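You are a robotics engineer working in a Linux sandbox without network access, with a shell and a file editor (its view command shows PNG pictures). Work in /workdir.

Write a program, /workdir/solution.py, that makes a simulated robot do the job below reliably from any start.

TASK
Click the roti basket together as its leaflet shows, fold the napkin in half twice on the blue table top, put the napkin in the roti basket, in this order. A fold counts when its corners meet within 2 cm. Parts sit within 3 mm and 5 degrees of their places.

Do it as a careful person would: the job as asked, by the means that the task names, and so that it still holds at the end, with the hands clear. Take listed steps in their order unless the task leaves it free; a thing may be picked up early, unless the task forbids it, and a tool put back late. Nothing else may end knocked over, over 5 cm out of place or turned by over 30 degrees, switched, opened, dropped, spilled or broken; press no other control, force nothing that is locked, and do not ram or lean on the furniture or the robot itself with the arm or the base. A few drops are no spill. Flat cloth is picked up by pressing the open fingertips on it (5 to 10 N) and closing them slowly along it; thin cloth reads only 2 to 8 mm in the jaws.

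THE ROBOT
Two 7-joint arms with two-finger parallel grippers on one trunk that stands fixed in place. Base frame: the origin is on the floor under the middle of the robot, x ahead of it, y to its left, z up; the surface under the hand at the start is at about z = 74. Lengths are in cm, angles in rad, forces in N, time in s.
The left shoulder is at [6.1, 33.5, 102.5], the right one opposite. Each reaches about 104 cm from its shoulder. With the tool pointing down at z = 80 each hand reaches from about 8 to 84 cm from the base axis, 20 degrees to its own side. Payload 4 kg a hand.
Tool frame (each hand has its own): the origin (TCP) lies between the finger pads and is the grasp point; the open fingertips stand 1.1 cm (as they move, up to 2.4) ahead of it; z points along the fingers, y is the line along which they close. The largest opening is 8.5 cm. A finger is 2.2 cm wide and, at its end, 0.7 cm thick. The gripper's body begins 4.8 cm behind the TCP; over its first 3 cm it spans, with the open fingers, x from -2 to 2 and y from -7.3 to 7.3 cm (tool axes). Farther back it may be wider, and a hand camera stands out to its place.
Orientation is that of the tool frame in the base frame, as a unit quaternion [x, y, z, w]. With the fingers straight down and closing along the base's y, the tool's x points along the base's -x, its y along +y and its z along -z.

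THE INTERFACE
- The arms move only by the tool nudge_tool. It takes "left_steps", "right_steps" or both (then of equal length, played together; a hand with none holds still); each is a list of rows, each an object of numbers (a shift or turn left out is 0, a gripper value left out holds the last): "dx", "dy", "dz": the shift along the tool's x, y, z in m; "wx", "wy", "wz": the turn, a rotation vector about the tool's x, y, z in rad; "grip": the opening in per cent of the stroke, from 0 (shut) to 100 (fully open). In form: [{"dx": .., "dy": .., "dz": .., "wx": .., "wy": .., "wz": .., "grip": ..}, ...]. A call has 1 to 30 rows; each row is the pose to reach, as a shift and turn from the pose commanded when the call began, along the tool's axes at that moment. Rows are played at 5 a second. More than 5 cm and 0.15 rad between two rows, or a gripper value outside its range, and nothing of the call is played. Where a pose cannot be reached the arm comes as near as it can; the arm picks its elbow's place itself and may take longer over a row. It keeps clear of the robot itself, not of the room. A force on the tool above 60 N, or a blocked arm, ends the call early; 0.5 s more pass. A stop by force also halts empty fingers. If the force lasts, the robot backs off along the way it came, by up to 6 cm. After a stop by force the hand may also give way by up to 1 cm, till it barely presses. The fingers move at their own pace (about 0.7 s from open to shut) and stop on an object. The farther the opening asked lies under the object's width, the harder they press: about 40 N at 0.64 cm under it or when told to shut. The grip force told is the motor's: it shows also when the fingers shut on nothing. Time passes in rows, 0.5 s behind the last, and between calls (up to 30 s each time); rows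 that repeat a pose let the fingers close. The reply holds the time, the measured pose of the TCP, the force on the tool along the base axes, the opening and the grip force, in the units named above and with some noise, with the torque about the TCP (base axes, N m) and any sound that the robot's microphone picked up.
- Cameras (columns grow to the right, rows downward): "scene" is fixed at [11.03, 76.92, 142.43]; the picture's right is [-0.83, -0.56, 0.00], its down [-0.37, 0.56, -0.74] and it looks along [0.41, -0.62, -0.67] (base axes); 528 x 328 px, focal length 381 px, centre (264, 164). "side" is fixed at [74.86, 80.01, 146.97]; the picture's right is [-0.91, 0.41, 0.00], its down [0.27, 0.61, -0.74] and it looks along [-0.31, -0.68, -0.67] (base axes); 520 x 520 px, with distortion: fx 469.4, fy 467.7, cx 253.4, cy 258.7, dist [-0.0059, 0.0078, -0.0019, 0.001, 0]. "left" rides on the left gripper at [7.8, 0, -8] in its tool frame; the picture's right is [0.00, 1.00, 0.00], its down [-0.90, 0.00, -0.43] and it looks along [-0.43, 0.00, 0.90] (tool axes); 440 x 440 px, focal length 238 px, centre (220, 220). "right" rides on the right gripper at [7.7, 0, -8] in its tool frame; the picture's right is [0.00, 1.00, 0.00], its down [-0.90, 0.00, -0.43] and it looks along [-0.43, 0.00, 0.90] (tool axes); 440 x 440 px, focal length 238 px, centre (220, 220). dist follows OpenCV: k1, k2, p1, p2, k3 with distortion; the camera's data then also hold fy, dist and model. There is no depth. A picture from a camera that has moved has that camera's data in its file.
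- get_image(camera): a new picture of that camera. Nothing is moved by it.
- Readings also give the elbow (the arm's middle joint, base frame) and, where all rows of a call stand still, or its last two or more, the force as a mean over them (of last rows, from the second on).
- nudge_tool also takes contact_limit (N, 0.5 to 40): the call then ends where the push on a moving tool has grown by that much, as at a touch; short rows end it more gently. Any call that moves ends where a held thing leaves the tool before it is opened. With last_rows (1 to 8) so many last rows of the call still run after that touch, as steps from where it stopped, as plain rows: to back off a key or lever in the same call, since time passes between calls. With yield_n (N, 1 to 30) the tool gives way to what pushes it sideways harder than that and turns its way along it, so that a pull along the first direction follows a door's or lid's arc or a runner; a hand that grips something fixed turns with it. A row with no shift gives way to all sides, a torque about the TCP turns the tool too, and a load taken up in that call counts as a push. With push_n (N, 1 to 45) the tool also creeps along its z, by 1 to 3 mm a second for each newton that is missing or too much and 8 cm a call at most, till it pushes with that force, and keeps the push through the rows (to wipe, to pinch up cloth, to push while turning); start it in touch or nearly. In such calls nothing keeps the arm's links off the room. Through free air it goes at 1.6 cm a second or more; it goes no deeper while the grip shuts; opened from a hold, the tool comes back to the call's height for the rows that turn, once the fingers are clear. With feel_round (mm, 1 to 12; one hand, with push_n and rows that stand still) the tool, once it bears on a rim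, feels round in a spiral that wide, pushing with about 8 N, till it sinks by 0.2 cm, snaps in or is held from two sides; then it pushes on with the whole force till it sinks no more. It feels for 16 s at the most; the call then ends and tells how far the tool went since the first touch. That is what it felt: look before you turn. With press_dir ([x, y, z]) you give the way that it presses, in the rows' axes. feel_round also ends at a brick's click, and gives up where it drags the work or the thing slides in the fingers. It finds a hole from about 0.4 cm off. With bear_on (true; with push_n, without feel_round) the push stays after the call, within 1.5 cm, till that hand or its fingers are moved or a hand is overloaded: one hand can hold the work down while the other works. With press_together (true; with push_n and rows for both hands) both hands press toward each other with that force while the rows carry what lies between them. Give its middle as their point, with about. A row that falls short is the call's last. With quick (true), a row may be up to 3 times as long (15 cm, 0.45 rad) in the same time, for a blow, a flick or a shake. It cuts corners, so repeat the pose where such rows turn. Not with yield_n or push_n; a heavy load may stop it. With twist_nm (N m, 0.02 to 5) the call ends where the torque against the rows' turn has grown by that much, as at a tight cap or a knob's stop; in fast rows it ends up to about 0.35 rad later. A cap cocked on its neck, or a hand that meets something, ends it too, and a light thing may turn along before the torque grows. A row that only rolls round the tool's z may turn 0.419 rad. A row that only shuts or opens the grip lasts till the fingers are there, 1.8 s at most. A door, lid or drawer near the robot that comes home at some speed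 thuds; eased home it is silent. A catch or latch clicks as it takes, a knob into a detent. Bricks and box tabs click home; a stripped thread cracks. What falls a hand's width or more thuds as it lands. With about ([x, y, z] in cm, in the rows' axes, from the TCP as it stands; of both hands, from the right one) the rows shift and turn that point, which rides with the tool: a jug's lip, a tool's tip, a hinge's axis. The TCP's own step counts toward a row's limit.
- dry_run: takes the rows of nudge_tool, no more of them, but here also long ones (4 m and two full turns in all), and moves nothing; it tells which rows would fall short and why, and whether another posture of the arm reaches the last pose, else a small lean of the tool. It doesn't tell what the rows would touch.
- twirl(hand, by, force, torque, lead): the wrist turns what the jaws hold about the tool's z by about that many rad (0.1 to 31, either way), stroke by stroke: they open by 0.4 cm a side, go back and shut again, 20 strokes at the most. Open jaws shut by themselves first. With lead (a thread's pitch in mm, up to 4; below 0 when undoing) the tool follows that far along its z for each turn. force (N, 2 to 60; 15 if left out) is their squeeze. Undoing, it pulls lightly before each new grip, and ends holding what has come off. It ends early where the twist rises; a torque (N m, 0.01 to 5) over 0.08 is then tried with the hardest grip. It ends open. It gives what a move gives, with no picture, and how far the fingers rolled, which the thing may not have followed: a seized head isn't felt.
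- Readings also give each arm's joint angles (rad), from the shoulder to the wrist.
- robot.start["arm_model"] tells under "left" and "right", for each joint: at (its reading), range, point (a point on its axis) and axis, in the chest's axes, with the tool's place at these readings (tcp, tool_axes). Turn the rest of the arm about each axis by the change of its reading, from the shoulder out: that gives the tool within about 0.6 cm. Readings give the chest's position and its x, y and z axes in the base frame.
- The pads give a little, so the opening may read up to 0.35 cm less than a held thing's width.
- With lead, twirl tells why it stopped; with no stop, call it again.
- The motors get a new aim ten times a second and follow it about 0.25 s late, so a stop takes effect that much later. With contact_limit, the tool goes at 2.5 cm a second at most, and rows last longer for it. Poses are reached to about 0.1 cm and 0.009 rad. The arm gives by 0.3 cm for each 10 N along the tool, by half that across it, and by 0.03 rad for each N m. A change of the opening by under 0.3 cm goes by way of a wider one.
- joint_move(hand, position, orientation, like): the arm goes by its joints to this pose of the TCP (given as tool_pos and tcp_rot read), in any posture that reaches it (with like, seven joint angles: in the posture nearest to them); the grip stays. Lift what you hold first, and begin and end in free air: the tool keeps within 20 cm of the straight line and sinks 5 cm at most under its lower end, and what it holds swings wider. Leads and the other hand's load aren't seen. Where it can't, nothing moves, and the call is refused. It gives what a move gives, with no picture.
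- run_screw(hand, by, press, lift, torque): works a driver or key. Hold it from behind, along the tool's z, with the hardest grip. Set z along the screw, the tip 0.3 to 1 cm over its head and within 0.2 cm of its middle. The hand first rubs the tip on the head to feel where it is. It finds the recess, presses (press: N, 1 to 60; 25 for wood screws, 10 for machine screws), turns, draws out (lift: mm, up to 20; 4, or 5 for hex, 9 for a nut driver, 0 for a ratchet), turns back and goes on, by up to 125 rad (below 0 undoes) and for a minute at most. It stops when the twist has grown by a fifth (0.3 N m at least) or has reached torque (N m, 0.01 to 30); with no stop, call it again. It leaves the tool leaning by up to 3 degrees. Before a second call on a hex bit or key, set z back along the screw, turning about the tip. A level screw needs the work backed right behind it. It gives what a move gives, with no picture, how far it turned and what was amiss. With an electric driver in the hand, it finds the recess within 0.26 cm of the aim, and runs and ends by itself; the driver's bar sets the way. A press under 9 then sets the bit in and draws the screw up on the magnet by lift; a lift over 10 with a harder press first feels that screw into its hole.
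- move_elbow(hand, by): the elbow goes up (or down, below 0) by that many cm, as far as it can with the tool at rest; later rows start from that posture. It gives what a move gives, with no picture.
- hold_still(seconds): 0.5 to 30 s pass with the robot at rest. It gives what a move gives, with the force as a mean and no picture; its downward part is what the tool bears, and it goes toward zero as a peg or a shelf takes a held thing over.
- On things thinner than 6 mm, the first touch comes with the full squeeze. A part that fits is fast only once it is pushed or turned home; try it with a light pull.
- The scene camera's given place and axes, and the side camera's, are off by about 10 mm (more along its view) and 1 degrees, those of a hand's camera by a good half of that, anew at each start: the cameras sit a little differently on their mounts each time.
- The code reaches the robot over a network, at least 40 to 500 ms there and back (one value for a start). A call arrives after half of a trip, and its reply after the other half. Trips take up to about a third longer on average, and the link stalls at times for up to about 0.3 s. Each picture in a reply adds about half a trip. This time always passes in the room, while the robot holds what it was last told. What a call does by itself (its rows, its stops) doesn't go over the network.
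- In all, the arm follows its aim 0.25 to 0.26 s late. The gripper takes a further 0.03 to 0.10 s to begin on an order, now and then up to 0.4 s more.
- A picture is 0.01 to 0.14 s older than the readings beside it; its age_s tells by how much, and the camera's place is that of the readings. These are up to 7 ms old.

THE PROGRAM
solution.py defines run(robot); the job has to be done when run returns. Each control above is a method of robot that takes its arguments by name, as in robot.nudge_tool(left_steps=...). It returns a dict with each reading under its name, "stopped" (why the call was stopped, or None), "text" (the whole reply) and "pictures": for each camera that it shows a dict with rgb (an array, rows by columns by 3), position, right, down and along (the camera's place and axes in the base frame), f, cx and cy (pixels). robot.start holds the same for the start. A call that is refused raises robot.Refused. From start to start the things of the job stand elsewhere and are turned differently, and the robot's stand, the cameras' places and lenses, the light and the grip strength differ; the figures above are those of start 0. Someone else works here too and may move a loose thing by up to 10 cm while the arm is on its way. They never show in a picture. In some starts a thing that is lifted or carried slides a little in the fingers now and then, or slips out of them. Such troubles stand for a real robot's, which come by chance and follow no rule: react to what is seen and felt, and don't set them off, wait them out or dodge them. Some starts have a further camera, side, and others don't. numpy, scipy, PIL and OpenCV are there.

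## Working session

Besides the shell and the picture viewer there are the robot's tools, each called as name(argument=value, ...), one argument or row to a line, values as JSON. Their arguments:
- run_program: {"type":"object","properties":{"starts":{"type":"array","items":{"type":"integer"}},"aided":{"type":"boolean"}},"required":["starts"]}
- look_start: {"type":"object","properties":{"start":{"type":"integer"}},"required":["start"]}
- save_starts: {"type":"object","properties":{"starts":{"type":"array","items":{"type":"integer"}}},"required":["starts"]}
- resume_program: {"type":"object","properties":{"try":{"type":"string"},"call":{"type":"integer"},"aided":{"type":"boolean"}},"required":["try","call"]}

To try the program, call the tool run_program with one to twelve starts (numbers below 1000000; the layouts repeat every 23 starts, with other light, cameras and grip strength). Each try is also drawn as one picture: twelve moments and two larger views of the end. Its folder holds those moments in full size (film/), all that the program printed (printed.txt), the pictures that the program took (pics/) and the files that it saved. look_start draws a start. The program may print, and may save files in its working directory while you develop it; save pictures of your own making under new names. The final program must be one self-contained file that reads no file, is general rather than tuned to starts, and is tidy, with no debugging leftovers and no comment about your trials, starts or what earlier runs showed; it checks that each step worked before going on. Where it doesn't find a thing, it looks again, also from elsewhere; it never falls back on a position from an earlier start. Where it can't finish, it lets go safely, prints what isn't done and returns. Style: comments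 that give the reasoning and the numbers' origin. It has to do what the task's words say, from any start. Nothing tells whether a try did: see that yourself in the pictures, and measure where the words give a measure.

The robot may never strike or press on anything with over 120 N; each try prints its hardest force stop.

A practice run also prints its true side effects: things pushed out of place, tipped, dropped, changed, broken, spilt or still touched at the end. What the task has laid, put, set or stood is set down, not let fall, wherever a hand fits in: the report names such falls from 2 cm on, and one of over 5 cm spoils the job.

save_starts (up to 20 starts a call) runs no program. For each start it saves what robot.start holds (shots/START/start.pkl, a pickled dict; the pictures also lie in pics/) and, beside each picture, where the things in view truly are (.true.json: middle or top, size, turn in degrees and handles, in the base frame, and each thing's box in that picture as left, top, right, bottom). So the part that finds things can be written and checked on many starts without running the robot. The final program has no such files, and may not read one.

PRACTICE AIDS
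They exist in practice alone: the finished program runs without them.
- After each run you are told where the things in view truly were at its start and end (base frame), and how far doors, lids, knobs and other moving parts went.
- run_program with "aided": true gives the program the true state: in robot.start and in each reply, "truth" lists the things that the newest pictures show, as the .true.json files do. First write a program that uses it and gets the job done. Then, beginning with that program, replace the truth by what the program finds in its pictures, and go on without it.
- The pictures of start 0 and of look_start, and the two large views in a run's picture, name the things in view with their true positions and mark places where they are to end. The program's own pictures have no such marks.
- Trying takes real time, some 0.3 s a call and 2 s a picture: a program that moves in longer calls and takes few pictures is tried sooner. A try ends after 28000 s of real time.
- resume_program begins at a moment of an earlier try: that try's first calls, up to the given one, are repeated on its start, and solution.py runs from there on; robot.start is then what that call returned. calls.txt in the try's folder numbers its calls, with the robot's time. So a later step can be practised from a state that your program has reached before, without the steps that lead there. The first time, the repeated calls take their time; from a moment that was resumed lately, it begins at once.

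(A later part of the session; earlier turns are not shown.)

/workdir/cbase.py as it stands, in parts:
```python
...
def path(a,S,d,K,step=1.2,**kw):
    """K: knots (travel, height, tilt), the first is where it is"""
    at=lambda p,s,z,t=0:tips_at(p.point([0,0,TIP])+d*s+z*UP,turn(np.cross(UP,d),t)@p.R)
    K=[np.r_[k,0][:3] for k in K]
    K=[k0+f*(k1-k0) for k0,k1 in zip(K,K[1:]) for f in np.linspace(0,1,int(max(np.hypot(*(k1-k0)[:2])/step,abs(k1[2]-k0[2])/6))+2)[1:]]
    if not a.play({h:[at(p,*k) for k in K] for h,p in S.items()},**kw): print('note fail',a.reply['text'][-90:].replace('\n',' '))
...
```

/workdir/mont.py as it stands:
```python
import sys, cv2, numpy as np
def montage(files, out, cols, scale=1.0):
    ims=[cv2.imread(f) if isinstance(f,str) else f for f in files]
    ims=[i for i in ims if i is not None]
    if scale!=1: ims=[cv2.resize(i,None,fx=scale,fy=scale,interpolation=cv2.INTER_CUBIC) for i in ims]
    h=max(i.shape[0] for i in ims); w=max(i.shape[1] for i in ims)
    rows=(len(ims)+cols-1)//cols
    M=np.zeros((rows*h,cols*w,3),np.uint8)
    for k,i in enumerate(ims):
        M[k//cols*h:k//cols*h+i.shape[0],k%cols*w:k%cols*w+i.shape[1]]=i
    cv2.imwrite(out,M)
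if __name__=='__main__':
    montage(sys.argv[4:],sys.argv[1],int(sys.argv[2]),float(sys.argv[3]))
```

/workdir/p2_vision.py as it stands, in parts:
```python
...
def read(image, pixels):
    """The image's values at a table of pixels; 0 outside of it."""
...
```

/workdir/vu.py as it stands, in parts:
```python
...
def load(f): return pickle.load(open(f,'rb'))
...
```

View /workdir/v/a.png

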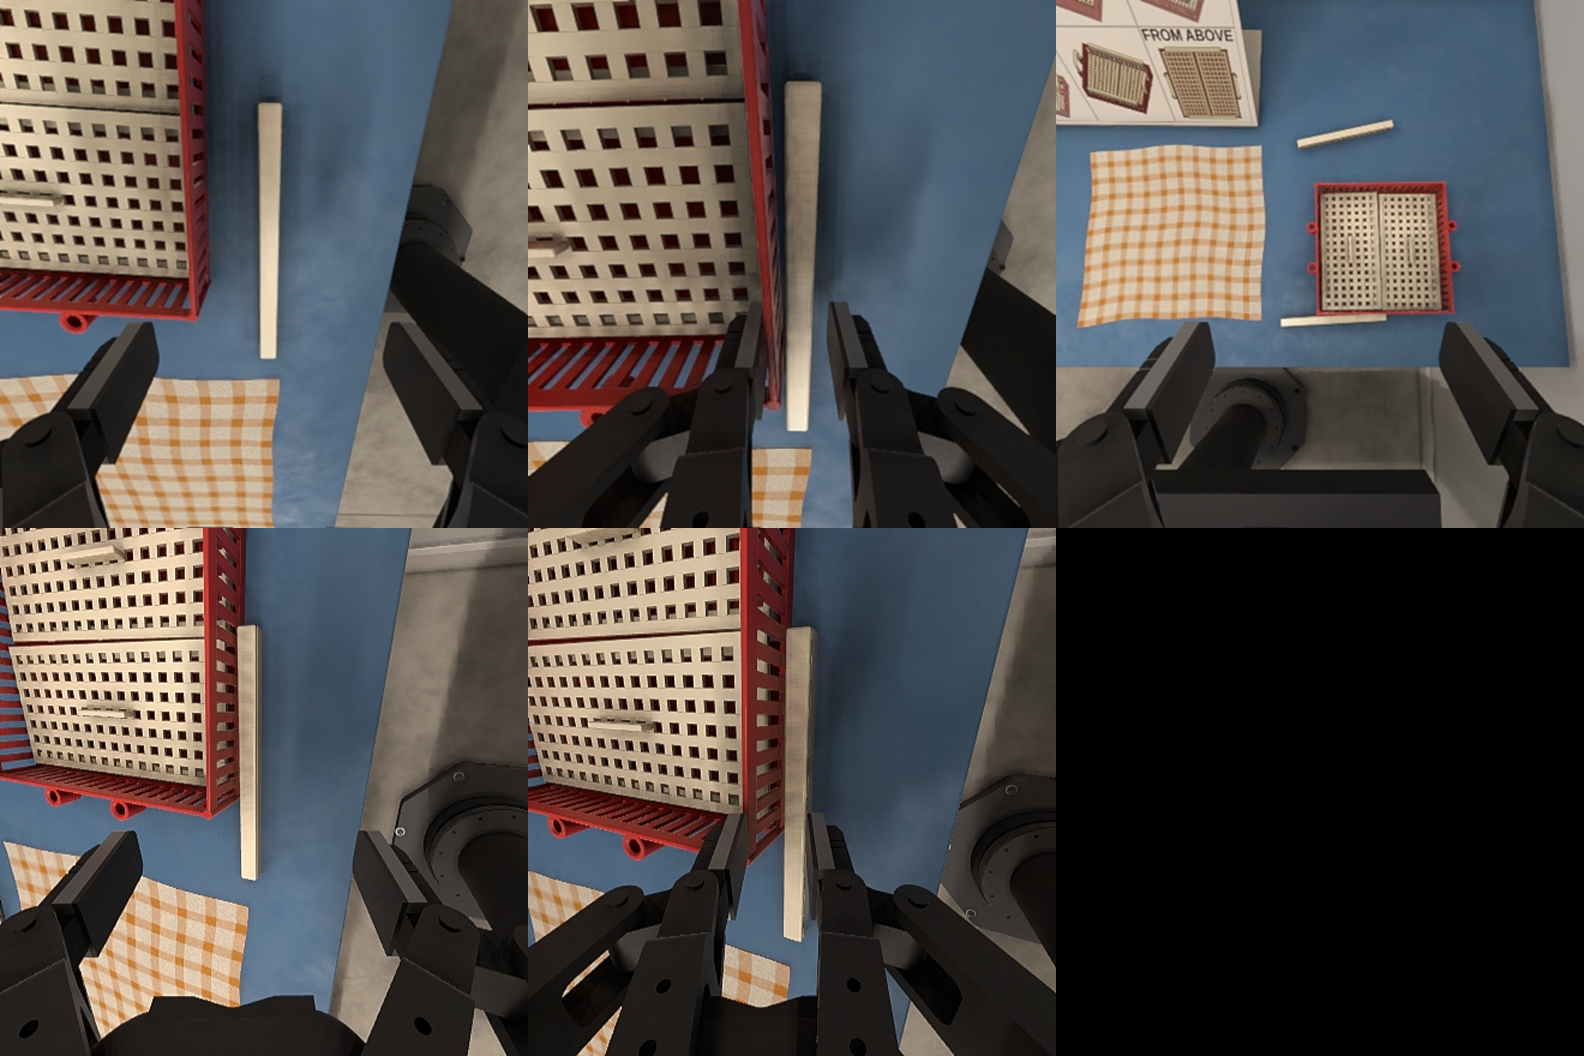

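```bash
cd /workdir && python - <<'E'
exec(open('vu.py').read())
for dname in sorted(glob.glob('runs/036_start*')):
    out=[]
    for f in sorted(glob.glob(dname+'/0*.pkl')):
        d=load(f); L=d['last']; e=L['right_elbow']; re=d['bounds'][1]
        if re is None: re=-99
        j=L['right_joint angles']; jl=L['left_joint angles']
        if e[1]-re<24 or j[1]<0.1 or jl[1]<0.1: out.append(f"{os.path.basename(f)[:9]} R{np.round(L['right_tool_pos']).astype(int).tolist()} e{np.round(e).astype(int).tolist()} j2 {j[1]:.1f}/{jl[1]:.1f} Le{np.round(L['left_elbow']).astype(int).tolist()}")
    print(dname,d['bounds'],len(out)); 
    seen=set()
    for o in out:
        k=o[10:]
        if k not in seen and len(seen)<6: print('    ',o)
        seen.add(k)
E
python mont.py v/a.png 2 1.3 runs/036_start10/film/09_74s.png runs/036_start10/film/11_85s.png
```

```text
runs/036_start0 (np.float64(35.0), np.float64(-69.0)) 38
     001_first R[40, -28, 112] e[-4, -35, 143] j2 -0.2/-0.2 Le[-4, 35, 144]
     003_surve R[44, -28, 112] e[-2, -34, 143] j2 -0.2/-0.2 Le[-1, 32, 144]
     004_calib R[25, -50, 106] e[-1, -34, 144] j2 -0.2/0.6 Le[26, 22, 138]
     005_calib R[25, -50, 106] e[-1, -34, 144] j2 -0.2/0.9 Le[37, 40, 130]
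     006_calib R[25, -50, 106] e[-1, -34, 144] j2 -0.2/0.9 Le[36, 20, 129]
     007_calib R[25, -50, 106] e[-1, -34, 144] j2 -0.2/1.0 Le[39, 20, 126]
runs/036_start10 (np.float64(24.5), np.float64(-68.0)) 14
     001_first R[40, -28, 112] e[-3, -35, 143] j2 -0.2/-0.2 Le[-4, 35, 143]
     003_surve R[34, -28, 112] e[-13, -37, 140] j2 -0.5/-0.2 Le[-1, 33, 144]
     004_calib R[25, -50, 106] e[-1, -35, 144] j2 -0.2/0.4 Le[21, 25, 141]
     005_calib R[25, -50, 106] e[-1, -35, 144] j2 -0.2/0.8 Le[34, 40, 133]
     006_calib R[25, -50, 106] e[-1, -35, 144] j2 -0.2/0.7 Le[31, 21, 134]
     007_calib R[25, -50, 106] e[-1, -35, 144] j2 -0.2/0.8 Le[33, 22, 133]
runs/036_start13 (np.float64(39.5), np.float64(-72.5)) 45
     001_first R[40, -28, 112] e[-4, -35, 143] j2 -0.2/-0.2 Le[-4, 35, 143]
     003_surve R[49, -28, 112] e[2, -34, 144] j2 -0.1/-0.2 Le[0, 32, 144]
     004_calib R[25, -50, 106] e[0, -33, 144] j2 -0.2/0.8 Le[31, 14, 131]
     005_calib R[25, -50, 106] e[0, -33, 144] j2 -0.2/1.0 Le[41, 31, 126]
     006_calib R[25, -50, 106] e[0, -33, 144] j2 -0.2/1.1 Le[39, 15, 122]
     007_calib R[25, -50, 106] e[0, -33, 144] j2 -0.2/1.1 Le[42, 19, 121]
runs/036_start16 (np.float64(35.5), np.float64(-69.0)) 78
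     001_first R[40, -28, 112] e[-3, -35, 143] j2 -0.2/-0.2 Le[-4, 35, 143]
     003_surve R[45, -28, 112] e[-2, -35, 144] j2 -0.2/-0.2 Le[-1, 32, 144]
     004_calib R[25, -50, 106] e[-1, -34, 144] j2 -0.2/0.5 Le[24, 23, 139]
     005_calib R[25, -50, 106] e[-1, -33, 144] j2 -0.2/0.8 Le[36, 41, 131]
     006_calib R[25, -50, 106] e[-1, -34, 144] j2 -0.2/0.8 Le[34, 21, 132]
     007_calib R[25, -50, 106] e[-1, -34, 144] j2 -0.2/0.9 Le[36, 21, 129]
runs/036_start18 (np.float64(25.5), np.float64(-73.0)) 73
     001_first R[40, -28, 112] e[-3, -35, 143] j2 -0.2/-0.2 Le[-3, 35, 144]
     003_surve R[34, -28, 112] e[-12, -36, 140] j2 -0.5/-0.2 Le[-1, 32, 144]
     004_calib R[25, -50, 106] e[-2, -35, 144] j2 -0.2/0.5 Le[22, 22, 140]
     005_calib R[25, -50, 106] e[-2, -35, 144] j2 -0.2/0.8 Le[35, 37, 132]
     006_calib R[25, -50, 106] e[-2, -35, 144] j2 -0.2/0.8 Le[33, 20, 132]
     007_calib R[25, -50, 106] e[-2, -35, 144] j2 -0.2/0.8 Le[34, 20, 131]
runs/036_start19 (np.float64(35.0), np.float64(-71.5)) 44
     001_first R[40, -28, 112] e[-3, -35, 143] j2 -0.2/-0.2 Le[-3, 35, 143]
     003_surve R[44, -28, 112] e[-2, -35, 144] j2 -0.2/-0.2 Le[-1, 33, 144]
     004_calib R[25, -50, 106] e[-1, -33, 144] j2 -0.2/0.6 Le[27, 20, 136]
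     005_calib R[25, -50, 106] e[-1, -33, 144] j2 -0.2/0.9 Le[38, 37, 129]
     006_calib R[25, -50, 106] e[-1, -33, 144] j2 -0.2/0.9 Le[36, 18, 128]
     007_calib R[25, -50, 106] e[-1, -33, 144] j2 -0.2/1.0 Le[39, 18, 124]
runs/036_start2 (np.float64(35.0), np.float64(-68.0)) 58
     001_first R[40, -28, 112] e[-4, -35, 144] j2 -0.2/-0.2 Le[-3, 35, 143]
     003_surve R[44, -28, 112] e[-3, -35, 144] j2 -0.2/-0.2 Le[0, 32, 144]
     004_calib R[25, -50, 106] e[-1, -33, 144] j2 -0.2/0.5 Le[24, 25, 140]
     005_calib R[25, -50, 106] e[-1, -33, 144] j2 -0.2/0.8 Le[35, 42, 132]
     006_calib R[25, -50, 106] e[-1, -33, 144] j2 -0.2/0.8 Le[35, 23, 132]
     007_calib R[25, -50, 106] e[-1, -33, 144] j2 -0.2/0.9 Le[37, 22, 129]
runs/036_start3 (np.float64(39.5), np.float64(-56.5)) 52
     001_first R[40, -28, 112] e[-4, -35, 143] j2 -0.2/-0.2 Le[-4, 35, 143]
     003_surve R[48, -28, 112] e[2, -34, 144] j2 -0.1/-0.2 Le[-1, 32, 144]
     004_calib R[25, -40, 106] e[-5, -34, 143] j2 -0.3/0.5 Le[27, 26, 139]
     005_calib R[25, -40, 106] e[-5, -34, 143] j2 -0.3/0.9 Le[36, 44, 130]
     006_calib R[25, -40, 106] e[-5, -34, 143] j2 -0.3/0.8 Le[36, 26, 130]
     007_calib R[25, -40, 106] e[-5, -34, 143] j2 -0.3/1.0 Le[40, 24, 126]
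runs/036_start4 (np.float64(29.5), np.float64(-72.5)) 55
     001_first R[40, -28, 112] e[-4, -36, 143] j2 -0.2/-0.2 Le[-4, 35, 143]
     003_surve R[38, -28, 112] e[-8, -36, 142] j2 -0.4/-0.2 Le[0, 32, 144]
     004_calib R[25, -50, 106] e[-1, -34, 144] j2 -0.2/0.6 Le[25, 20, 138]
     005_calib R[25, -50, 106] e[-1, -34, 144] j2 -0.2/0.8 Le[37, 36, 131]
     006_calib R[25, -50, 106] e[-1, -35, 144] j2 -0.2/0.9 Le[34, 18, 130]
     007_calib R[25, -50, 106] e[-1, -34, 144] j2 -0.2/0.9 Le[36, 18, 128]
runs/036_start6 (np.float64(40.5), np.float64(-58.0)) 75
     001_first R[40, -28, 112] e[-4, -35, 144] j2 -0.2/-0.2 Le[-4, 35, 143]
     003_surve R[50, -28, 112] e[3, -34, 144] j2 -0.1/-0.2 Le[0, 33, 144]
     004_calib R[25, -41, 106] e[-5, -34, 143] j2 -0.3/0.7 Le[31, 23, 135]
     005_calib R[25, -41, 106] e[-5, -33, 143] j2 -0.3/1.0 Le[40, 40, 126]
     006_calib R[25, -41, 106] e[-5, -33, 143] j2 -0.3/1.0 Le[40, 23, 125]
     007_calib R[25, -41, 106] e[-5, -33, 143] j2 -0.3/1.1 Le[44, 26, 120]
runs/036_start7 (np.float64(34.5), np.float64(-68.0)) 83
     001_first R[40, -28, 112] e[-3, -35, 143] j2 -0.2/-0.2 Le[-3, 35, 143]
     003_surve R[43, -28, 112] e[-3, -35, 144] j2 -0.2/-0.2 Le[0, 32, 144]
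     004_calib R[25, -50, 106] e[-1, -34, 144] j2 -0.2/0.5 Le[24, 23, 139]
     005_calib R[25, -50, 106] e[-1, -34, 144] j2 -0.2/0.8 Le[36, 40, 131]
     006_calib R[25, -50, 106] e[-1, -33, 144] j2 -0.2/0.8 Le[34, 21, 131]
     007_calib R[25, -50, 106] e[-1, -33, 144] j2 -0.2/0.9 Le[36, 20, 129]
runs/036_start9 (np.float64(39.5), np.float64(-71.0)) 83
     001_first R[40, -28, 112] e[-4, -35, 143] j2 -0.2/-0.2 Le[-3, 35, 143]
     003_surve R[48, -28, 112] e[2, -34, 144] j2 -0.1/-0.2 Le[-1, 32, 144]
     004_calib R[25, -50, 106] e[0, -33, 144] j2 -0.2/0.7 Le[30, 18, 134]
     005_calib R[25, -50, 106] e[0, -33, 144] j2 -0.2/0.9 Le[40, 36, 128]
     006_calib R[25, -50, 106] e[0, -33, 144] j2 -0.2/1.0 Le[38, 17, 124]
     007_calib R[25, -50, 106] e[0, -33, 144] j2 -0.2/1.1 Le[42, 19, 121]
```

View /workdir/v/a.png

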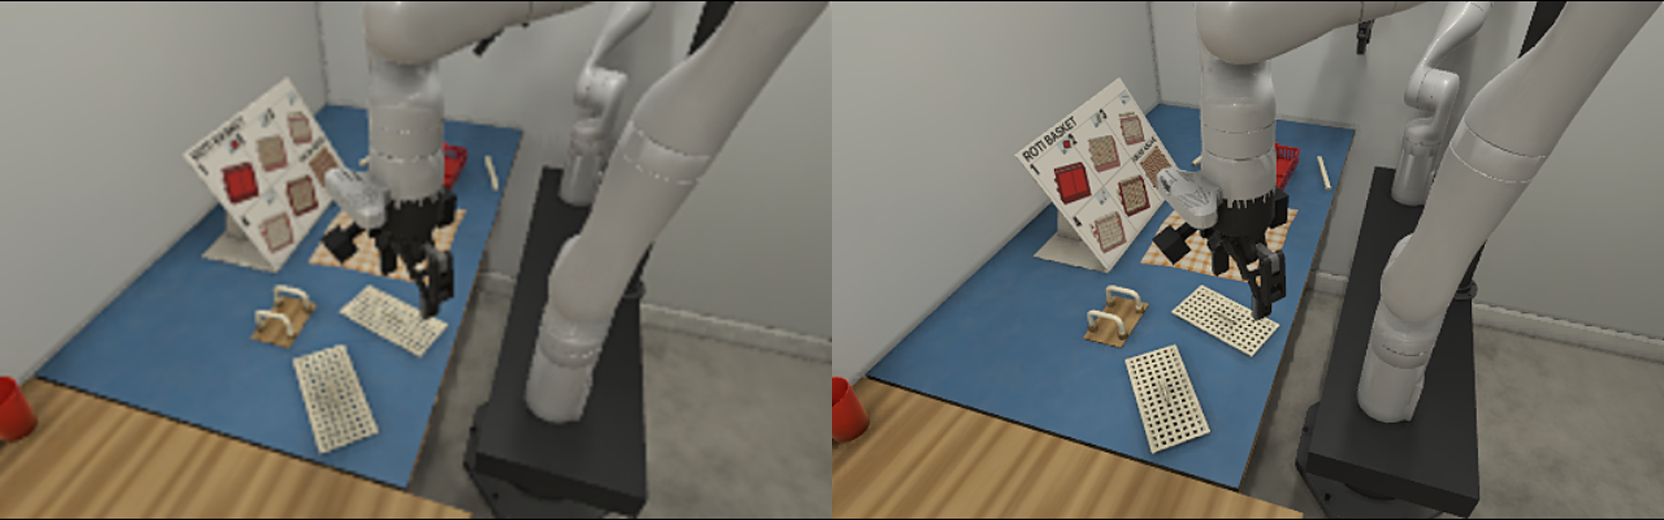

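```bash
cd /workdir && W=150 ./L 036 9 | grep -v 'refine\|sight\|grip' | head -70; grep -h "left the tool" runs/03[456]_start*/log.txt | cut -c1-200; cat runs/036_start9/printed.txt | tail -20
```

```text
#### 9
mount left [-0.31 -0.2  -0.2   0.45 -0.15  0.25] 37.7
mount right [0.82 0.17 0.07 0.54 0.78 0.18] 57.9
E 39.5 -71.0 leaf [(array([ 87.59, -13.53,  74.  ]), (87.0))] {'name': 'roti basket leaflet', 'centre': [97.2, -14.0, 87.3], 'size': [42.0, 19.3, 26.5
== grid   right t 87 cost  0.32 at [55.4 14.2]    0 lean x 12 y  0 cam    0->  20 to [ 67.3 -45.1  75.2]   20 
   019 pick grid sup 0.97 moved 0.12 err [ 0.07 -0.07 -0.03] -0.6 tilt 0.0/0
    ! r 105.2 [55.25 14.16 79.45] F [0.2, 0.4, 0.7] S 1 (right hand): the held thing left the tool; the commanded pose is now the
it slipped out of the fingers; looking again
== grid   right t 118 cost  0.32 at [55.4 14. ]   -1 lean x 12 y -0 cam   -1->  20 to [ 67.2 -45.1  75.2]   20 
   024 pick grid sup 0.96 moved 0.16 err [ 0.04 -0.12 -0.02] -0.6 tilt 0.0/0
   025 held [0.96, 0.96, 0.96, 0.8, 0.96, 0.96] change [-0.07 -0.01 -0.44 -0.24  3.46 -0.  ] err [-0.03 -0.13  0.07] -0.4 tilt 3.3/3
    ! r 150.8 [ 66.8  -45.19  78.49] F [-0.2, 0.5, -0.5] S 6 (right hand):  by as much as was asked; the commanded pose now lies on th
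RES grid OK short 0.03->0.03 F [-0.2, 0.5, -0.5] true [-0.13 -0.04  0.  ] -1 tilt 0
== grid   left  t 153 cost  0.64 at [56.9 32.6]   57 lean x  0 y  0 cam   57->   0 to [53.5 14.  74.8]    0 STOP
== grid   left  t 164 cost  0.64 at [57.3 33. ]   53 lean x -0 y -0 cam   53->   0 to [53.5 14.  74.8]    0 STOP
== grid   left  t 167 cost  0.71 at [54. 37.]   53 lean x -0 y -0 cam   53->   0 to [53.5 14.  74.8]    0 STOP
   034 pick grid sup 0.98 moved 0.08 err [0.04 0.18 0.11] 0.2 tilt 0.0/0
    ! l 183.0 [53.66 13.98 81.63] F [0.2, 0.6, -2.8] S 3 (left hand): the held thing left the tool; the commanded pose is now the 
it slipped out of the fingers; looking again
== grid   right t 200 cost  0.13 at [53.4 13.3]   -1 lean x  0 y -0 cam   -1->  20 to [ 63.9 -35.6  75.2]   20 
   039 pick grid sup 0.95 moved 0.23 err [ 0.11 -0.1  -0.02] -0.7 tilt 0.0/0
   040 held [0.85, 0.85, 0.45, 0.71, 0.85, 0.85] change [ 0.    0.    0.   -0.08  0.03 -0.  ] err [ 0.04 -0.07  0.07] -0.0 tilt 0.1/0
RES grid OK short -0.01->-0.01 F [-1.1, 0.2, 2.2] true [ 0.   -0.02  0.  ] -1 tilt 0
== trim   right t 232 cost  0.01 at [ 46.1 -37.3]  100 lean x  0 y  0 cam  -80-> -70 to [ 56.1 -43.9  79.1]  110 
   045 pick trim sup 0.98 moved 0.04 err [ 0.04  0.1  -0.05] -0.3 tilt 0.0/0
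   046 held [0.97, 0.97, 0.73, 0.97, 0.97, 0.73] change [0.   0.   0.04 0.04 0.24 0.06] err [0.09 0.02 0.05] -0.5 tilt 0.2/0
    ! r 251.2 [ 56.03 -43.91  80.17] F [0.2, 0.2, 0.6]  ['heard: snap']
RES trim OK short -0.04->-0.04 F [0.2, 0.2, 0.6] true [-0.04 -0.03  0.  ] 0 tilt 0
== trim   right t 254 cost  2.38 at [ 81.5 -12.4]   81 lean x 21 y  7 cam   84->  90 to [ 45.5 -12.   75.3]   90 STOP
    ! r 265.8 [ 80.26 -12.77  76.96] F [1.0, -0.2, 0.7] S 6 (right hand):  by as much as was asked; the commanded pose now lies on th
    ! r 268.0 [ 80.27 -12.78  76.9 ] F [-0.5, -0.3, 0.6] S 2 (right hand):  by as much as was asked; the commanded pose now lies on th
    ! r 280.0 [ 45.43 -12.5   77.31] F [-0.1, 1.2, 1.7] S 10 (right hand):  by as much as was asked; the commanded pose now lies on t
== trim   right t 283 cost  1.01 at [ 45.5 -12. ]   90 lean x -0 y-10 cam   90-> 111 to [ 75.  -36.8  79. ]  111 
   054 pick trim sup 0.94 moved 0.14 err [-0.07 -0.17 -0.04] -0.3 tilt 0.1/1
   055 held [0.99, 0.94, 0.74, 0.74, 0.94, 0.94] change [-0.   -0.    0.01 -0.03 -0.03 -0.09] err [-0.11 -0.04  0.08] -0.7 tilt 0.1/1
    ! r 304.2 [ 74.74 -36.27  80.21] F [-1.1, 0.0, 8.2]  ['heard: snap']
RES trim OK short -0.07->-0.15 F [1.0, -0.3, 2.2] true [ 0.01 -0.06  0.  ] 0 tilt 0
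== handle right t 329 cost  1.80 at [72.8 21.7]    0 lean x 35 y 12 cam  170->  72 to [ 71.5 -38.1  82.2]  -97 
   063 pick handle sup 0.57 moved 0.06 err [ 0.23  0.01 -0.07] -1.2 tilt 2.1/2
   064 held [0.53, 0.71, 0.26, 0.41, 0.7, 0.72] change [ -0.41  -0.02   0.18   0.61 -11.1   -2.17] err [-0.35  0.07  0.36] -0.9 tilt 11.5/5
    ! r 353.9 [ 71.3  -36.99  83.79] F [0.2, 1.2, 0.4] S 9 (right hand):  by as much as was asked; the commanded pose now lies on th
RES handle NO short 0.84->0.84 F [0.2, 1.2, 0.4] true [ 0.53 -0.02  1.3 ] -1 tilt 3
   068 held [0.33, 0.8, 0.79, 0.26, 0.8, 0.4] change [ 0.09 -0.07  0.41  3.1  -3.67  0.07] err [0.11 0.09 0.08] 0.3 tilt 4.8/3
    ! r 392.8 [ 71.25 -37.58  83.02] F [0.7, -0.8, 0.2] S 21 (right hand):  by as much as was asked; the commanded pose now lies on t
RES handle NO short 0.51->0.51 F [0.7, -0.8, 0.2] true [0.11 0.13 1.1 ] -2 tilt 2
   074 held [0.43, 0.72, 0.9, 0.19, 0.84, 0.66] change [-0.08 -0.15  0.55  2.2  -3.72 -0.81] err [ 0.18  0.09 -0.01] 0.3 tilt 4.4/3
RES handle NO short -0.10->-1.35 F [0.0, 0.9, 0.1] true [ 1.46 -0.2  -1.3 ] -1 tilt 5
   078 held [0.85, 0.91, 0.67, 0.85, 0.92, 0.91] change [ 0.   -0.01  0.01  0.1   0.16 -0.25] err [ 0.19  0.18 -0.05] 0.6 tilt 0.2/4
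RES handle NO short -0.11->-1.32 F [0.1, 0.2, -0.9] true [ 1.36 -0.22 -1.3 ] -1 tilt 4
   081 held [0.86, 0.92, 0.65, 0.87, 0.91, 0.92] change [ 0.01 -0.01 -0.01 -0.03  0.2  -0.15] err [0.3  0.17 0.03] 0.6 tilt 0.3/4
RES handle NO short -0.20->-1.33 F [0.5, 0.2, 0.3] true [ 1.45 -0.11 -1.3 ] 0 tilt 4
<run_path>.Trouble: a handle does not go into its place
    ! l 163.7 [53.53 12.01 84.18] F [0.2, -0.6, -3.1] stopped in row 2 (left hand): the held thing left the tool; the commanded pose is now the  []
    ! r 105.2 [55.25 14.16 79.45] F [0.2, 0.4, 0.7] stopped in row 1 (right hand): the held thing left the tool; the commanded pose is now the []
    ! l 183.0 [53.66 13.98 81.63] F [0.2, 0.6, -2.8] stopped in row 3 (left hand): the held thing left the tool; the commanded pose is now the  []
```

```bash
cd /workdir && for s in 0 2 3 4 6 7 13 16 18 19; do echo "## $s"; grep -h '^RES\|^==\|Trouble\|again\|DONE' runs/036_start$s/log.txt | sed 's/np.float64//g' | cut -c1-125 | grep -v 'RES.*OK' ; done
```

```text
## 0
== grid   right t 88 cost  0.58 at [49.2 22.5]    1 lean x 12 y  0 cam    1->  -3 to [ 57.9 -32.8  75.2]   -3 
== grid   left  t 134 cost  1.24 at [48.8 42. ]   69 lean x -0 y -0 cam   69->   0 to [49.  20.  74.8]    0 STOP
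== grid   right t 163 cost  0.46 at [49. 20.]    0 lean x 12 y  0 cam    0->  -3 to [ 57.4 -43.   75.2]   -3 
RES grid NO short 0.24->0.24 F [0.2, 0.3, 1.6] true [ 0.07 -0.05  0.3 ] 1 tilt 4
== trim   right t 221 cost  0.00 at [ 43.8 -29.9]   91 lean x -0 y -0 cam  -89-> -93 to [ 67.8 -38.3  78.9]   87 
the fingers missed a trim; looking again
== trim   left  t 240 cost  8.26 at [ 42.8 -29.9]   93 lean x 20 y -9 cam  -90-> -90 to [ 39.  -16.   75.3]   90 STOP
    raise Trouble(f"the {hand} hand did not get there: {why}")
<run_path>.Trouble: the left hand did not get there: stopped in row 1 (left hand): the arm was blocked (hand on something out
## 2
== grid   right t 78 cost  0.57 at [48.6 19. ]  179 lean x 12 y -0 cam   -1->  -5 to [ 56.4 -28.6  75.2]  175 
RES grid NO short 0.62->0.62 F [-2.1, 0.4, 0.7] true [0.03 0.13 0.7 ] 0 tilt 2
== grid   left  t 133 cost  1.98 at [49.3 39.1]  158 lean x  0 y  0 cam  -22-> -90 to [43. 20. 75.]   90 STOP
== grid   right t 159 cost  0.18 at [43. 20.]   90 lean x  0 y  0 cam   90->  -5 to [ 55.6 -38.9  75.2]   -5 
== trim   right t 197 cost  0.04 at [ 40.5 -25.6]   83 lean x -0 y  0 cam   83->  85 to [ 46.  -32.8  79. ]   85 
== trim   right t 219 cost  0.86 at [ 86.3 -35.2]    3 lean x 30 y  1 cam    3->  85 to [ 66.2 -34.6  79. ]   85 
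RES trim NO short 0.94->0.94 F [0.5, -0.1, 0.7] true [-0.24  0.27  1.1 ] -1 tilt 1
RES trim NO short 0.83->0.83 F [-0.7, 0.8, 0.2] true [-0.53  0.15  1.  ] -1 tilt 0
RES trim NO short 0.58->0.58 F [-0.3, -0.5, 0.0] true [-0.54  0.25  0.9 ] -2 tilt 0
RES trim NO short 0.66->0.66 F [0.4, -0.3, 1.6] true [-0.43  0.15  0.9 ] -1 tilt 0
RES trim NO short 0.62->0.62 F [-0.4, -0.2, 0.3] true [-0.43  0.15  0.8 ] -1 tilt 0
    raise Trouble(f"a {part.shape.name} does not go into its place")
<run_path>.Trouble: a trim does not go into its place
## 3
== grid   left  t 119 cost  2.04 at [55.  31.1]    5 lean x -0 y  0 cam    5->  90 to [47.5 16.  75. ]   90 STOP
== grid   right t 154 cost  0.11 at [47.5 16. ]   90 lean x  0 y  0 cam   90-> -16 to [ 62.  -35.9  75.2]  -16 
== grid   left  t 192 cost  2.34 at [50.6 53.9]   62 lean x -0 y -0 cam   62->  90 to [47.5 16.  75. ]   90 STOP
a grid is not where it was; looking again
== grid   left  t 219 cost  2.18 at [49.5 44. ]   61 lean x -0 y -0 cam   61->  90 to [47.5 16.  75. ]   90 STOP
== grid   right t 246 cost  0.11 at [47.5 16. ]   90 lean x  0 y  0 cam   90-> -16 to [ 64.8 -26.3  75.2]  -16 
RES grid NO short 0.16->0.16 F [0.7, 0.4, 0.4] true [ 0.15 -0.12  0.3 ] -1 tilt 1
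RES grid NO short 0.19->0.19 F [-0.1, -0.5, 0.6] true [ 0.08 -0.24  0.3 ] -1 tilt 1
RES grid NO short 0.23->0.23 F [0.3, -0.8, 0.6] true [ 0.15 -0.12  0.3 ] -1 tilt 1
RES grid NO short 0.25->0.25 F [-1.1, 0.2, 0.0] true [ 0.17 -0.21  0.3 ] -1 tilt 1
RES grid NO short 0.26->0.26 F [-0.7, 0.0, -0.4] true [ 0.06 -0.12  0.3 ] 0 tilt 1
    raise Trouble(f"a {part.shape.name} does not go into its place")
<run_path>.Trouble: a grid does not go into its place
## 4
== grid   right t 77 cost  0.06 at [46.2 17.2]   20 lean x  0 y -0 cam   20->  -1 to [ 49.9 -44.2  75.2]   -1 
== grid   left  t 116 cost  0.32 at [45.3 33. ]    4 lean x  0 y  0 cam    4->   0 to [45.5 14.  74.8]    0 STOP
== grid   right t 140 cost  0.00 at [45.5 14. ]    0 lean x  0 y  0 cam    0->   0 to [ 50.1 -34.1  75.2]    0 
RES grid NO short 0.18->0.18 F [-0.9, 0.5, 0.3] true [ 0.   -0.25  0.2 ] -1 tilt 2
== trim   right t 187 cost  0.70 at [ 36.2 -37. ]   87 lean x  1 y 10 cam  -93-> -91 to [ 60.3 -39.6  79. ]   89 
RES trim NO short 0.89->0.89 F [-0.7, 0.9, 1.7] true [0.   0.07 0.5 ] 0 tilt 4
RES trim NO short 1.11->1.11 F [-0.4, -0.6, 0.5] true [-0.12 -0.03  0.7 ] 0 tilt 5
RES trim NO short 0.71->0.71 F [0.4, 0.1, 0.9] true [ 0.11 -0.01  0.4 ] 0 tilt 3
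RES trim NO short 1.86->1.86 F [-0.2, 0.1, 0.8] true [-0.01  0.11  1.4 ] -1 tilt 4
RES trim NO short 0.88->0.88 F [0.4, -0.3, 0.8] true [-0.14  0.04  0.5 ] 0 tilt 4
    raise Trouble(f"a {part.shape.name} does not go into its place")
<run_path>.Trouble: a trim does not go into its place
## 6
== grid   left  t 89 cost  1.65 at [52.7 30. ]   12 lean x  0 y  0 cam   12->  90 to [48.5 16.  75. ]   90 STOP
== grid   right t 124 cost  0.10 at [48.5 16. ]   90 lean x  0 y  0 cam   90->   1 to [ 63.4 -26.3  75.2]    1 
== grid   left  t 162 cost  1.96 at [56.9 48.5]  -14 lean x  0 y  0 cam  -14-> -90 to [48.5 16.  75. ]  -90 STOP
== grid   right t 193 cost  0.10 at [48.5 16. ]  -90 lean x  0 y  0 cam   90->   1 to [ 63.1 -16.1  75.2] -179 
RES grid NO short 0.18->0.18 F [-0.2, -0.5, 0.3] true [ 0.09 -0.15  0.2 ] 0 tilt 2
RES grid NO short 0.16->0.16 F [-0.6, 0.7, -0.1] true [ 0.09 -0.15  0.2 ] -1 tilt 1
== trim   right t 265 cost  3.94 at [ 78.7 -22.8]  103 lean x  5 y 22 cam  107->  30 to [ 70.5 -40.   75.3]   30 STOP
== trim   right t 296 cost  0.02 at [ 47.3 -29.7]   71 lean x -0 y  0 cam   71->  90 to [ 53.2 -21.5  79.1]   90 
== trim   right t 327 cost  2.14 at [ 70.5 -40. ]   30 lean x 17 y 10 cam   30->  91 to [ 73.4 -21.1  79.1]   91 
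== handle left  t 389 cost  2.07 at [73.  37.3]    3 lean x 13 y 35 cam   -6->-105 to [ 69.4 -27.3  82.1]  -97 
RES handle NO short 0.91->0.91 F [0.0, -0.4, 0.3] true [-0.09  0.11  1.1 ] 0 tilt 0
RES handle NO short 0.76->0.76 F [-0.1, 0.0, 0.0] true [-0.07  0.01  1.  ] 0 tilt 0
== handle left  t 449 cost  0.72 at [72.7 44.2]    3 lean x 15 y  1 cam    3-> -97 to [ 47.3 -24.7  82.1]  -97 
DONE 491.4
## 7
== grid   right t 78 cost  0.54 at [48.1 22.1]   30 lean x 10 y  6 cam   30->   5 to [ 56.5 -42.8  75.2]    5 
== grid   left  t 119 cost  0.76 at [48.  43.8]  -49 lean x  0 y  0 cam  -49->   0 to [48.5 18.  74.8]    0 STOP
== grid   right t 145 cost  0.19 at [48.5 18. ]    0 lean x  0 y  0 cam    0->   5 to [ 55.7 -32.7  75.2]    5 
== trim   right t 178 cost  0.10 at [ 39.7 -29.9]   89 lean x -0 y  0 cam   89->  95 to [ 46.  -38.6  79. ]   95 
== trim   right t 202 cost  1.62 at [ 87.3 -26.9]  160 lean x 31 y -2 cam  -26->  90 to [ 72.5 -26.   75.3]  -90 STOP
== trim   right t 230 cost  0.14 at [ 72.5 -26. ]  -90 lean x  0 y  0 cam  -90-> -85 to [ 66.1 -36.8  79.1]  -85 
== handle right t 281 cost  1.85 at [67.8 26.7]    0 lean x 25 y 23 cam  169->  71 to [ 66.5 -36.3  82.1]  -97 
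RES handle NO short 1.14->1.14 F [0.8, 0.0, 0.2] true [0.13 0.03 1.2 ] 0 tilt 1
RES handle NO short 0.92->0.92 F [0.1, -0.2, 0.4] true [ 0.14 -0.06  1.1 ] -1 tilt 1
RES handle NO short 1.26->1.26 F [0.1, 0.9, 0.4] true [0.32 0.06 1.3 ] -1 tilt 1
RES handle NO short 0.96->0.96 F [-0.8, -0.4, -0.1] true [-0.25 -0.09  1.  ] -1 tilt 1
== handle left  t 449 cost  1.26 at [67.8 33.7]    0 lean x 15 y 14 cam   -4->-101 to [ 44.7 -33.3  82.2]  -97 
RES handle NO short 0.80->0.80 F [0.6, 0.9, 0.5] true [-0.05  0.06  1.  ] 0 tilt 0
RES handle NO short 1.03->1.03 F [0.6, 0.2, 0.9] true [-0.18  0.34  1.2 ] 1 tilt 0
DONE 499.9
## 13
== grid   right t 101 cost  0.06 at [53.5 12.6]  155 lean x  0 y -0 cam  -25->   0 to [ 61.7 -48.2  75.2] -180 
== grid   left  t 141 cost  0.41 at [59.5 35. ] -178 lean x  0 y -0 cam    2->  -0 to [53.5 12.  74.8]  180 STOP
it slipped out of the fingers; looking again
== grid   right t 183 cost  0.00 at [53.4 11.3]   -0 lean x  0 y -0 cam   -0->   1 to [ 61.7 -38.1  75.2]    1 
RES grid NO short 0.22->0.22 F [-0.5, 0.2, 0.5] true [ 0.   -0.25  0.2 ] 0 tilt 2
RES grid NO short 0.23->0.23 F [-0.1, 0.7, 0.4] true [ 0.   -0.25  0.2 ] 0 tilt 2
RES grid NO short 0.22->0.22 F [-0.4, -0.2, 1.9] true [ 0.   -0.35  0.2 ] 0 tilt 2
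RES grid NO short 0.21->0.21 F [0.7, 0.1, 0.0] true [ 0.   -0.15  0.2 ] 1 tilt 2
RES grid NO short 0.20->0.20 F [-0.3, -0.6, 1.3] true [ 0.   -0.15  0.2 ] 0 tilt 2
    raise Trouble(f"a {part.shape.name} does not go into its place")
<run_path>.Trouble: a grid does not go into its place
## 16
== grid   right t 86 cost  0.62 at [49.5 22.2] -174 lean x 12 y  1 cam    6->  -0 to [ 56.  -30.4  75.2]  180 
RES grid NO short 0.16->0.16 F [0.1, -0.2, 1.4] true [ 0.1  -0.25  0.2 ] -1 tilt 2
== grid   left  t 133 cost  1.29 at [51.5 41.1]  134 lean x  0 y  0 cam  -46->  -0 to [49.5 20.  74.8]  180 STOP
== grid   right t 158 cost  0.54 at [49.5 20. ]  180 lean x  0 y  0 cam   -0->  -0 to [ 56.  -40.4  75.2]  180 
== trim   right t 194 cost  1.04 at [ 42.8 -43.5]   87 lean x 10 y  9 cam  -91-> -90 to [ 39.5 -42.   75.3]   90 STOP
== trim   right t 220 cost  0.09 at [ 39.5 -42. ]   90 lean x  0 y  0 cam   90->  90 to [ 45.9 -35.3  79. ]   90 
== trim   right t 247 cost  0.84 at [ 85.2 -36.3]  157 lean x 18 y -8 cam  -23-> -90 to [ 66.1 -35.3  79.1]   90 
== handle right t 300 cost  1.83 at [67.9 26.8]    0 lean x 25 y 23 cam  169->  72 to [ 66.6 -35.1  82.1]  -96 
RES handle NO short 1.13->1.13 F [0.1, 0.5, -0.4] true [-0.15 -0.08  1.2 ] -1 tilt 2
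RES handle NO short 1.07->1.07 F [-0.8, -0.3, 1.6] true [-0.15 -0.08  1.1 ] 0 tilt 2
RES handle NO short 1.02->1.02 F [1.0, 1.1, 0.0] true [-0.05 -0.07  1.1 ] 0 tilt 3
== handle left  t 445 cost  1.18 at [67.9 33.8]    0 lean x 15 y 14 cam   -4->-100 to [ 44.6 -32.3  82.2]  -96 
DONE 482.1
## 18
== grid   right t 83 cost  0.38 at [56.5 13.6]    1 lean x 12 y  0 cam    1-> -98 to [ 54.5 -46.   75.2]  -98 
== grid   right t 118 cost  1.36 at [38.8 33.3]   23 lean x 11 y  5 cam -157->  82 to [ 44.5 -44.8  75.2]  -98 
the fingers missed a grid; looking again
== grid   left  t 150 cost  0.47 at [44.1 36.7]   22 lean x  0 y  0 cam   22->   0 to [41.5 14.  74.8]    0 STOP
== grid   right t 174 cost  0.07 at [41.5 14. ]    0 lean x  0 y  0 cam    0->  82 to [ 44.6 -44.7  75.2]   82 
== trim   right t 207 cost  0.80 at [ 32. -39.]   79 lean x  2 y 10 cam -101->  -8 to [ 50.9 -35.3  79. ]  172 
RES trim NO short 0.79->0.79 F [0.0, -0.3, 0.8] true [-0.09 -0.15  0.8 ] 0 tilt 0
== trim   right t 288 cost  0.07 at [ 69.2 -44.2]   84 lean x  0 y -0 cam  -96->  -8 to [ 48.2 -55.5  79. ]  172 
== handle right t 333 cost  0.95 at [58.  21.9]    0 lean x 15 y 14 cam   -4->  79 to [ 42.9 -35.9  82.1]   83 
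RES handle NO short 1.15->1.15 F [-0.5, -0.3, 0.3] true [-0.2  -0.24  1.2 ] -1 tilt 0
RES handle NO short 1.03->1.03 F [0.4, 0.1, -0.4] true [-0.21 -0.15  1.2 ] 0 tilt 0
RES handle NO short 0.82->0.82 F [0.0, 0.3, 0.9] true [-0.13 -0.03  1.  ] 0 tilt 0
RES handle NO short 0.89->0.89 F [0.4, 0.5, 0.1] true [-0.14  0.06  1.1 ] -3 tilt 0
RES handle NO short 0.93->0.93 F [-0.4, 0.4, 0.3] true [-0.11 -0.13  1.1 ] -1 tilt 1
    raise Trouble(f"a {part.shape.name} does not go into its place")
<run_path>.Trouble: a handle does not go into its place
## 19
== grid   right t 72 cost  0.03 at [47.  16.4]  173 lean x  0 y -0 cam   -7->  -1 to [ 57.1 -45.3  75.2]  179 
== grid   left  t 111 cost  0.42 at [52.9 35. ]  105 lean x  0 y  0 cam  -75->  -0 to [49.  14.  74.8]  180 STOP
== grid   right t 137 cost  0.00 at [49. 14.]  180 lean x  0 y  0 cam   -0->  -1 to [ 57.5 -35.4  75.2]  179 
RES grid NO short 0.19->0.19 F [-0.5, -0.2, 0.5] true [ 0.12 -0.25  0.2 ] 0 tilt 2
RES grid NO short 0.21->0.21 F [0.5, -0.5, 1.5] true [ 0.12 -0.25  0.2 ] -1 tilt 2
RES grid NO short 0.26->0.26 F [-0.9, -0.2, -0.3] true [ 0.02 -0.25  0.2 ] 0 tilt 2
RES grid NO short 0.24->0.24 F [-0.7, -0.5, 0.1] true [ 0.02 -0.25  0.2 ] 0 tilt 2
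RES grid NO short 0.22->0.22 F [-0.3, 0.7, 0.4] true [ 0.12 -0.25  0.2 ] 0 tilt 2
    raise Trouble(f"a {part.shape.name} does not go into its place")
<run_path>.Trouble: a grid does not go into its place
```

```bash
cd /workdir && ls runs/033_start0 runs/032_start0 runs/031_start0 runs/030_start0| head -70; cat runs/033_start0/log.txt | cut -c1-220; cat dev.py | head -70; for r in 030 031 032 033; do grep -h pinched runs/${r}_start*/log.txt | grep left | awk '{print}' | cut -c1-200 | head -12; done
```

```text
# ---- dev helpers
import os,sys,pickle,traceback,time
np.set_printoptions(precision=2,suppress=True,linewidth=200)
def variant():
    sys.stdout=open('log.txt','w',buffering=1)
    return int(os.getcwd().split('start')[-1])//23
def say(a,tag,*hs):
    r=a.reply
    for h in hs or HANDS:
        print(tag,h[0],r['t'],r[h+'_tool_pos'],'F',r[h+'_wrist_force'],'op',r[h+'_opening'],r[h+'_grasp_force'],'q',np.array(r[h+'_joint angles']),(r['stopped'] or '')[:60],[l[:150] for l in r['text'].split('\n') if 'reach' in l or 'heard' in l])
def shot(a,c,name=None):
    r=a.robot.get_image(camera=c); p=r['pictures'][c]
    if r.get('truth'): a.truth=r['truth']
    if name:
        cv2.imwrite(name+'.png',p['rgb'][...,::-1])
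        pickle.dump(dict(cam=c,pic=p,truth=r.get('truth'),last={k:v for k,v in a.reply.items() if k!='pictures'}),open(name+'.pkl','wb'))
    return p
def tru(a,name): return [t for t in a.truth if t['name']==name and 'centre' in t]
def nap(a,name=None,cam='side'):
    shot(a,cam,name); t=tru(a,'napkin')
    if t:
        c=np.array(t[0]['own_corners'])
        print(name,t[0]['own_corners'],t[0]['top_z'],t[0].get('lies_open'),'d',np.array([np.linalg.norm(c[i]-c[j]) for i,j in((0,3),(1,2),(0,1),(2,3),(0,2),(1,3))])); return c
def run(robot):
    k=variant()
    try: main(robot,k)
    except Exception: traceback.print_exc(file=sys.stdout)ls: cannot access 'runs/033_start0': No such file or directory
ls: cannot access 'runs/032_start0': No such file or directory
ls: cannot access 'runs/031_start0': No such file or directory
ls: cannot access 'runs/030_start0': No such file or directory
cat: runs/033_start0/log.txt: No such file or directory
```

```bash
cd /workdir && ls -d runs/03[0-3]_* | tr '\n' ' '; d=$(ls -d runs/033_* | head -1); ls $d; cut -c1-230 $d/log.txt; for r in 030 031 032 033; do echo $r; for d in runs/${r}_start*; do grep -h pinched $d/log.txt | sed 's/.* op //' | awk '{printf "%s ", $1}'; echo -n '| '; done; echo; done
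```

```text
runs/030_start120 runs/030_start143 runs/030_start166 runs/030_start189 runs/030_start212 runs/030_start235 runs/030_start258 runs/030_start28 runs/030_start5 runs/030_start51 runs/030_start74 runs/030_start97 runs/031_start120 runs/031_start143 runs/031_start166 runs/031_start189 runs/031_start212 runs/031_start235 runs/031_start258 runs/031_start28 runs/031_start5 runs/031_start51 runs/031_start74 runs/031_start97 runs/032_start120 runs/032_start143 runs/032_start166 runs/032_start189 runs/032_start212 runs/032_start235 runs/032_start258 runs/032_start28 runs/032_start5 runs/032_start51 runs/032_start74 runs/032_start97 runs/033_start120 runs/033_start143 runs/033_start166 runs/033_start189 runs/033_start212 runs/033_start235 runs/033_start258 runs/033_start28 runs/033_start5 runs/033_start51 runs/033_start74 runs/033_start97 a0.pkl
a0.png
calls.txt
f1.pkl
f1.png
f3.pkl
f3.png
f3r.pkl
f3r.png
film
film.png
laid3.pkl
laid3.png
lift3.pkl
lift3.png
log.txt
over.pkl
over.png
pics
pin3.pkl
pin3.png
pr.pkl
pr.png
printed.txt
solution.py
None [[36.2, 22.2, 74.1], [37.6, -8.0, 74.1], [68.0, -7.3, 74.2], [66.6, 23.0, 74.1]] 74.2 1.0 d [30.41 30.41 30.23 30.33 43.38 42.45]
pinched l 40.9 [51.68, 19.58, 76.52] F [1.3, -1.1, 5.9] op 0.23 19.7 q [ 0.26  0.76 -0.03  1.75  0.04  0.62 -1.94]  []
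pinched r 40.9 [52.77, -4.58, 76.53] F [-0.9, 0.7, 7.0] op 0.19 20.6 q [ 0.49  0.88 -0.1   1.47  0.1   0.8  -2.15]  []
f1 [[51.6, 24.1, 74.1], [53.1, -6.2, 74.1], [53.4, -6.5, 74.3], [51.2, 23.7, 74.2]] 76.2 0.52 d [ 0.57  0.47 30.34 30.28 30.65 29.96]
a0 [[51.5, 24.1, 74.1], [51.8, 23.2, 74.4], [51.0, 24.3, 74.3], [50.7, 23.8, 74.2]] 76.9 0.27 d [0.86 1.36 0.99 0.59 0.57 1.27]
pr [[50.1, 24.8, 74.1], [50.2, 24.1, 74.4], [49.6, 25.0, 74.3], [49.4, 24.5, 74.2]] 76.2 0.27 d [0.77 1.09 0.77 0.55 0.57 0.92]
RES 0 179 3 0 51.5 24.1 74.1 51.8 23.2 74.4 51.0 24.3 74.3 50.7 23.8 74.2 50.1 24.8 74.1 50.2 24.1 74.4 49.6 25.0 74.3 49.4 24.5 74.2
K [[35.0, 23.2, 74.5], [37.2, 8.9, 74.1], [52.3, 10.3, 75.2], [50.1, 24.8, 74.1]] 1.332458044785053
pinched r 97.6 [39.9, 12.66, 76.55] F [-0.1, 0.2, 6.3] op 0.26 38.2 q [ 0.81  0.85 -0.21  1.6   0.33  0.56 -1.95]  []
pin3 [[49.7, 25.3, 74.1], [49.7, 24.7, 74.4], [49.2, 25.3, 74.3], [49.0, 24.9, 74.2]] 77.2 0.24 d [0.81 0.79 0.67 0.46 0.54 0.75]
RES 1 0 0.26 5 50.1 24.8 74.1 50.2 24.1 74.4 49.6 25.0 74.3 49.4 24.5 74.2 49.7 25.3 74.1 49.7 24.7 74.4 49.2 25.3 74.3 49.0 24.9 74.2
lift3 [[40.1, -3.3, 74.1], [40.5, -3.8, 74.4], [39.8, -3.9, 74.3], [40.1, -4.2, 74.2]] 83.6 0.2 d [0.91 0.71 0.71 0.44 0.7  0.6 ]
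RES 2 30 6.5 5 49.7 25.3 74.1 49.7 24.7 74.4 49.2 25.3 74.3 49.0 24.9 74.2 40.1 -3.3 74.1 40.5 -3.8 74.4 39.8 -3.9 74.3 40.1 -4.2 74.2
laid3 [[46.7, -21.7, 74.5], [46.9, -21.5, 74.8], [46.1, -22.1, 74.8], [46.5, -22.4, 74.7]] 79.4 0.22 d [0.75 1.   0.41 0.51 0.78 0.99]
f3 [[46.7, -21.4, 74.5], [47.0, -21.2, 74.6], [46.1, -21.8, 74.5], [46.5, -22.1, 74.5]] 79.2 0.24 d [0.73 1.09 0.37 0.5  0.72 1.03]
RES 3 30 -30 6.5 50.1 24.8 74.1 50.2 24.1 74.4 49.6 25.0 74.3 49.4 24.5 74.2 46.7 -21.4 74.5 47.0 -21.2 74.6 46.1 -21.8 74.5 46.5 -22.1 74.5
030
0.2 0.21 0.26 | 0.21 0.19 0.43 | 0.21 0.2 0.25 | 0.21 0.21 1.06 | 0.22 0.17 0.39 | 0.2 0.22 0.34 | 0.2 0.2 0.28 | 0.18 0.19 0.32 | 0.22 0.2 0.27 | 0.2 0.2 1.26 | 0.18 0.23 0.28 | 0.23 0.19 0.28 | 
031
0.2 0.2 0.27 | 0.2 0.18 1.08 | 0.22 0.16 0.33 | 0.22 0.2 0.28 | 0.23 0.22 1.08 | 0.21 0.18 0.66 | 0.19 0.2 0.18 | 0.22 0.2 0.33 | 0.21 0.21 0.32 | 0.2 0.2 0.19 | 0.23 0.15 0.33 | 0.22 0.22 0.45 | 
032
0.23 0.19 0.25 | 0.23 0.2 0.32 | 0.2 0.16 0.32 | 0.21 0.2 0.31 | 0.2 0.2 0.28 | 0.22 0.2 0.42 | 0.2 0.16 0.28 | 0.22 0.2 0.38 | 0.19 0.23 0.28 | 0.22 0.21 0.84 | 0.19 0.17 0.28 | 0.19 0.17 0.4 | 
033
0.23 0.19 0.26 | 0.2 0.23 0.23 | 0.22 0.2 0.29 | 0.21 0.21 0.37 | 0.23 0.22 0.26 | 0.21 0.18 0.3 | 0.19 0.16 0.25 | 0.18 0.2 0.26 | 0.21 0.21 0.33 | 0.2 0.2 0.36 | 0.22 0.18 0.32 | 0.19 0.17 0.34 | 
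```

```bash
cd /workdir && python mont.py v/a.png 4 0.9 $(ls runs/033_*/over.png | head -4) $(ls runs/033_*/f3r.png | head -2) runs/033_start120/pr.png runs/033_start120/f1.png
```

```text
(no output)
```

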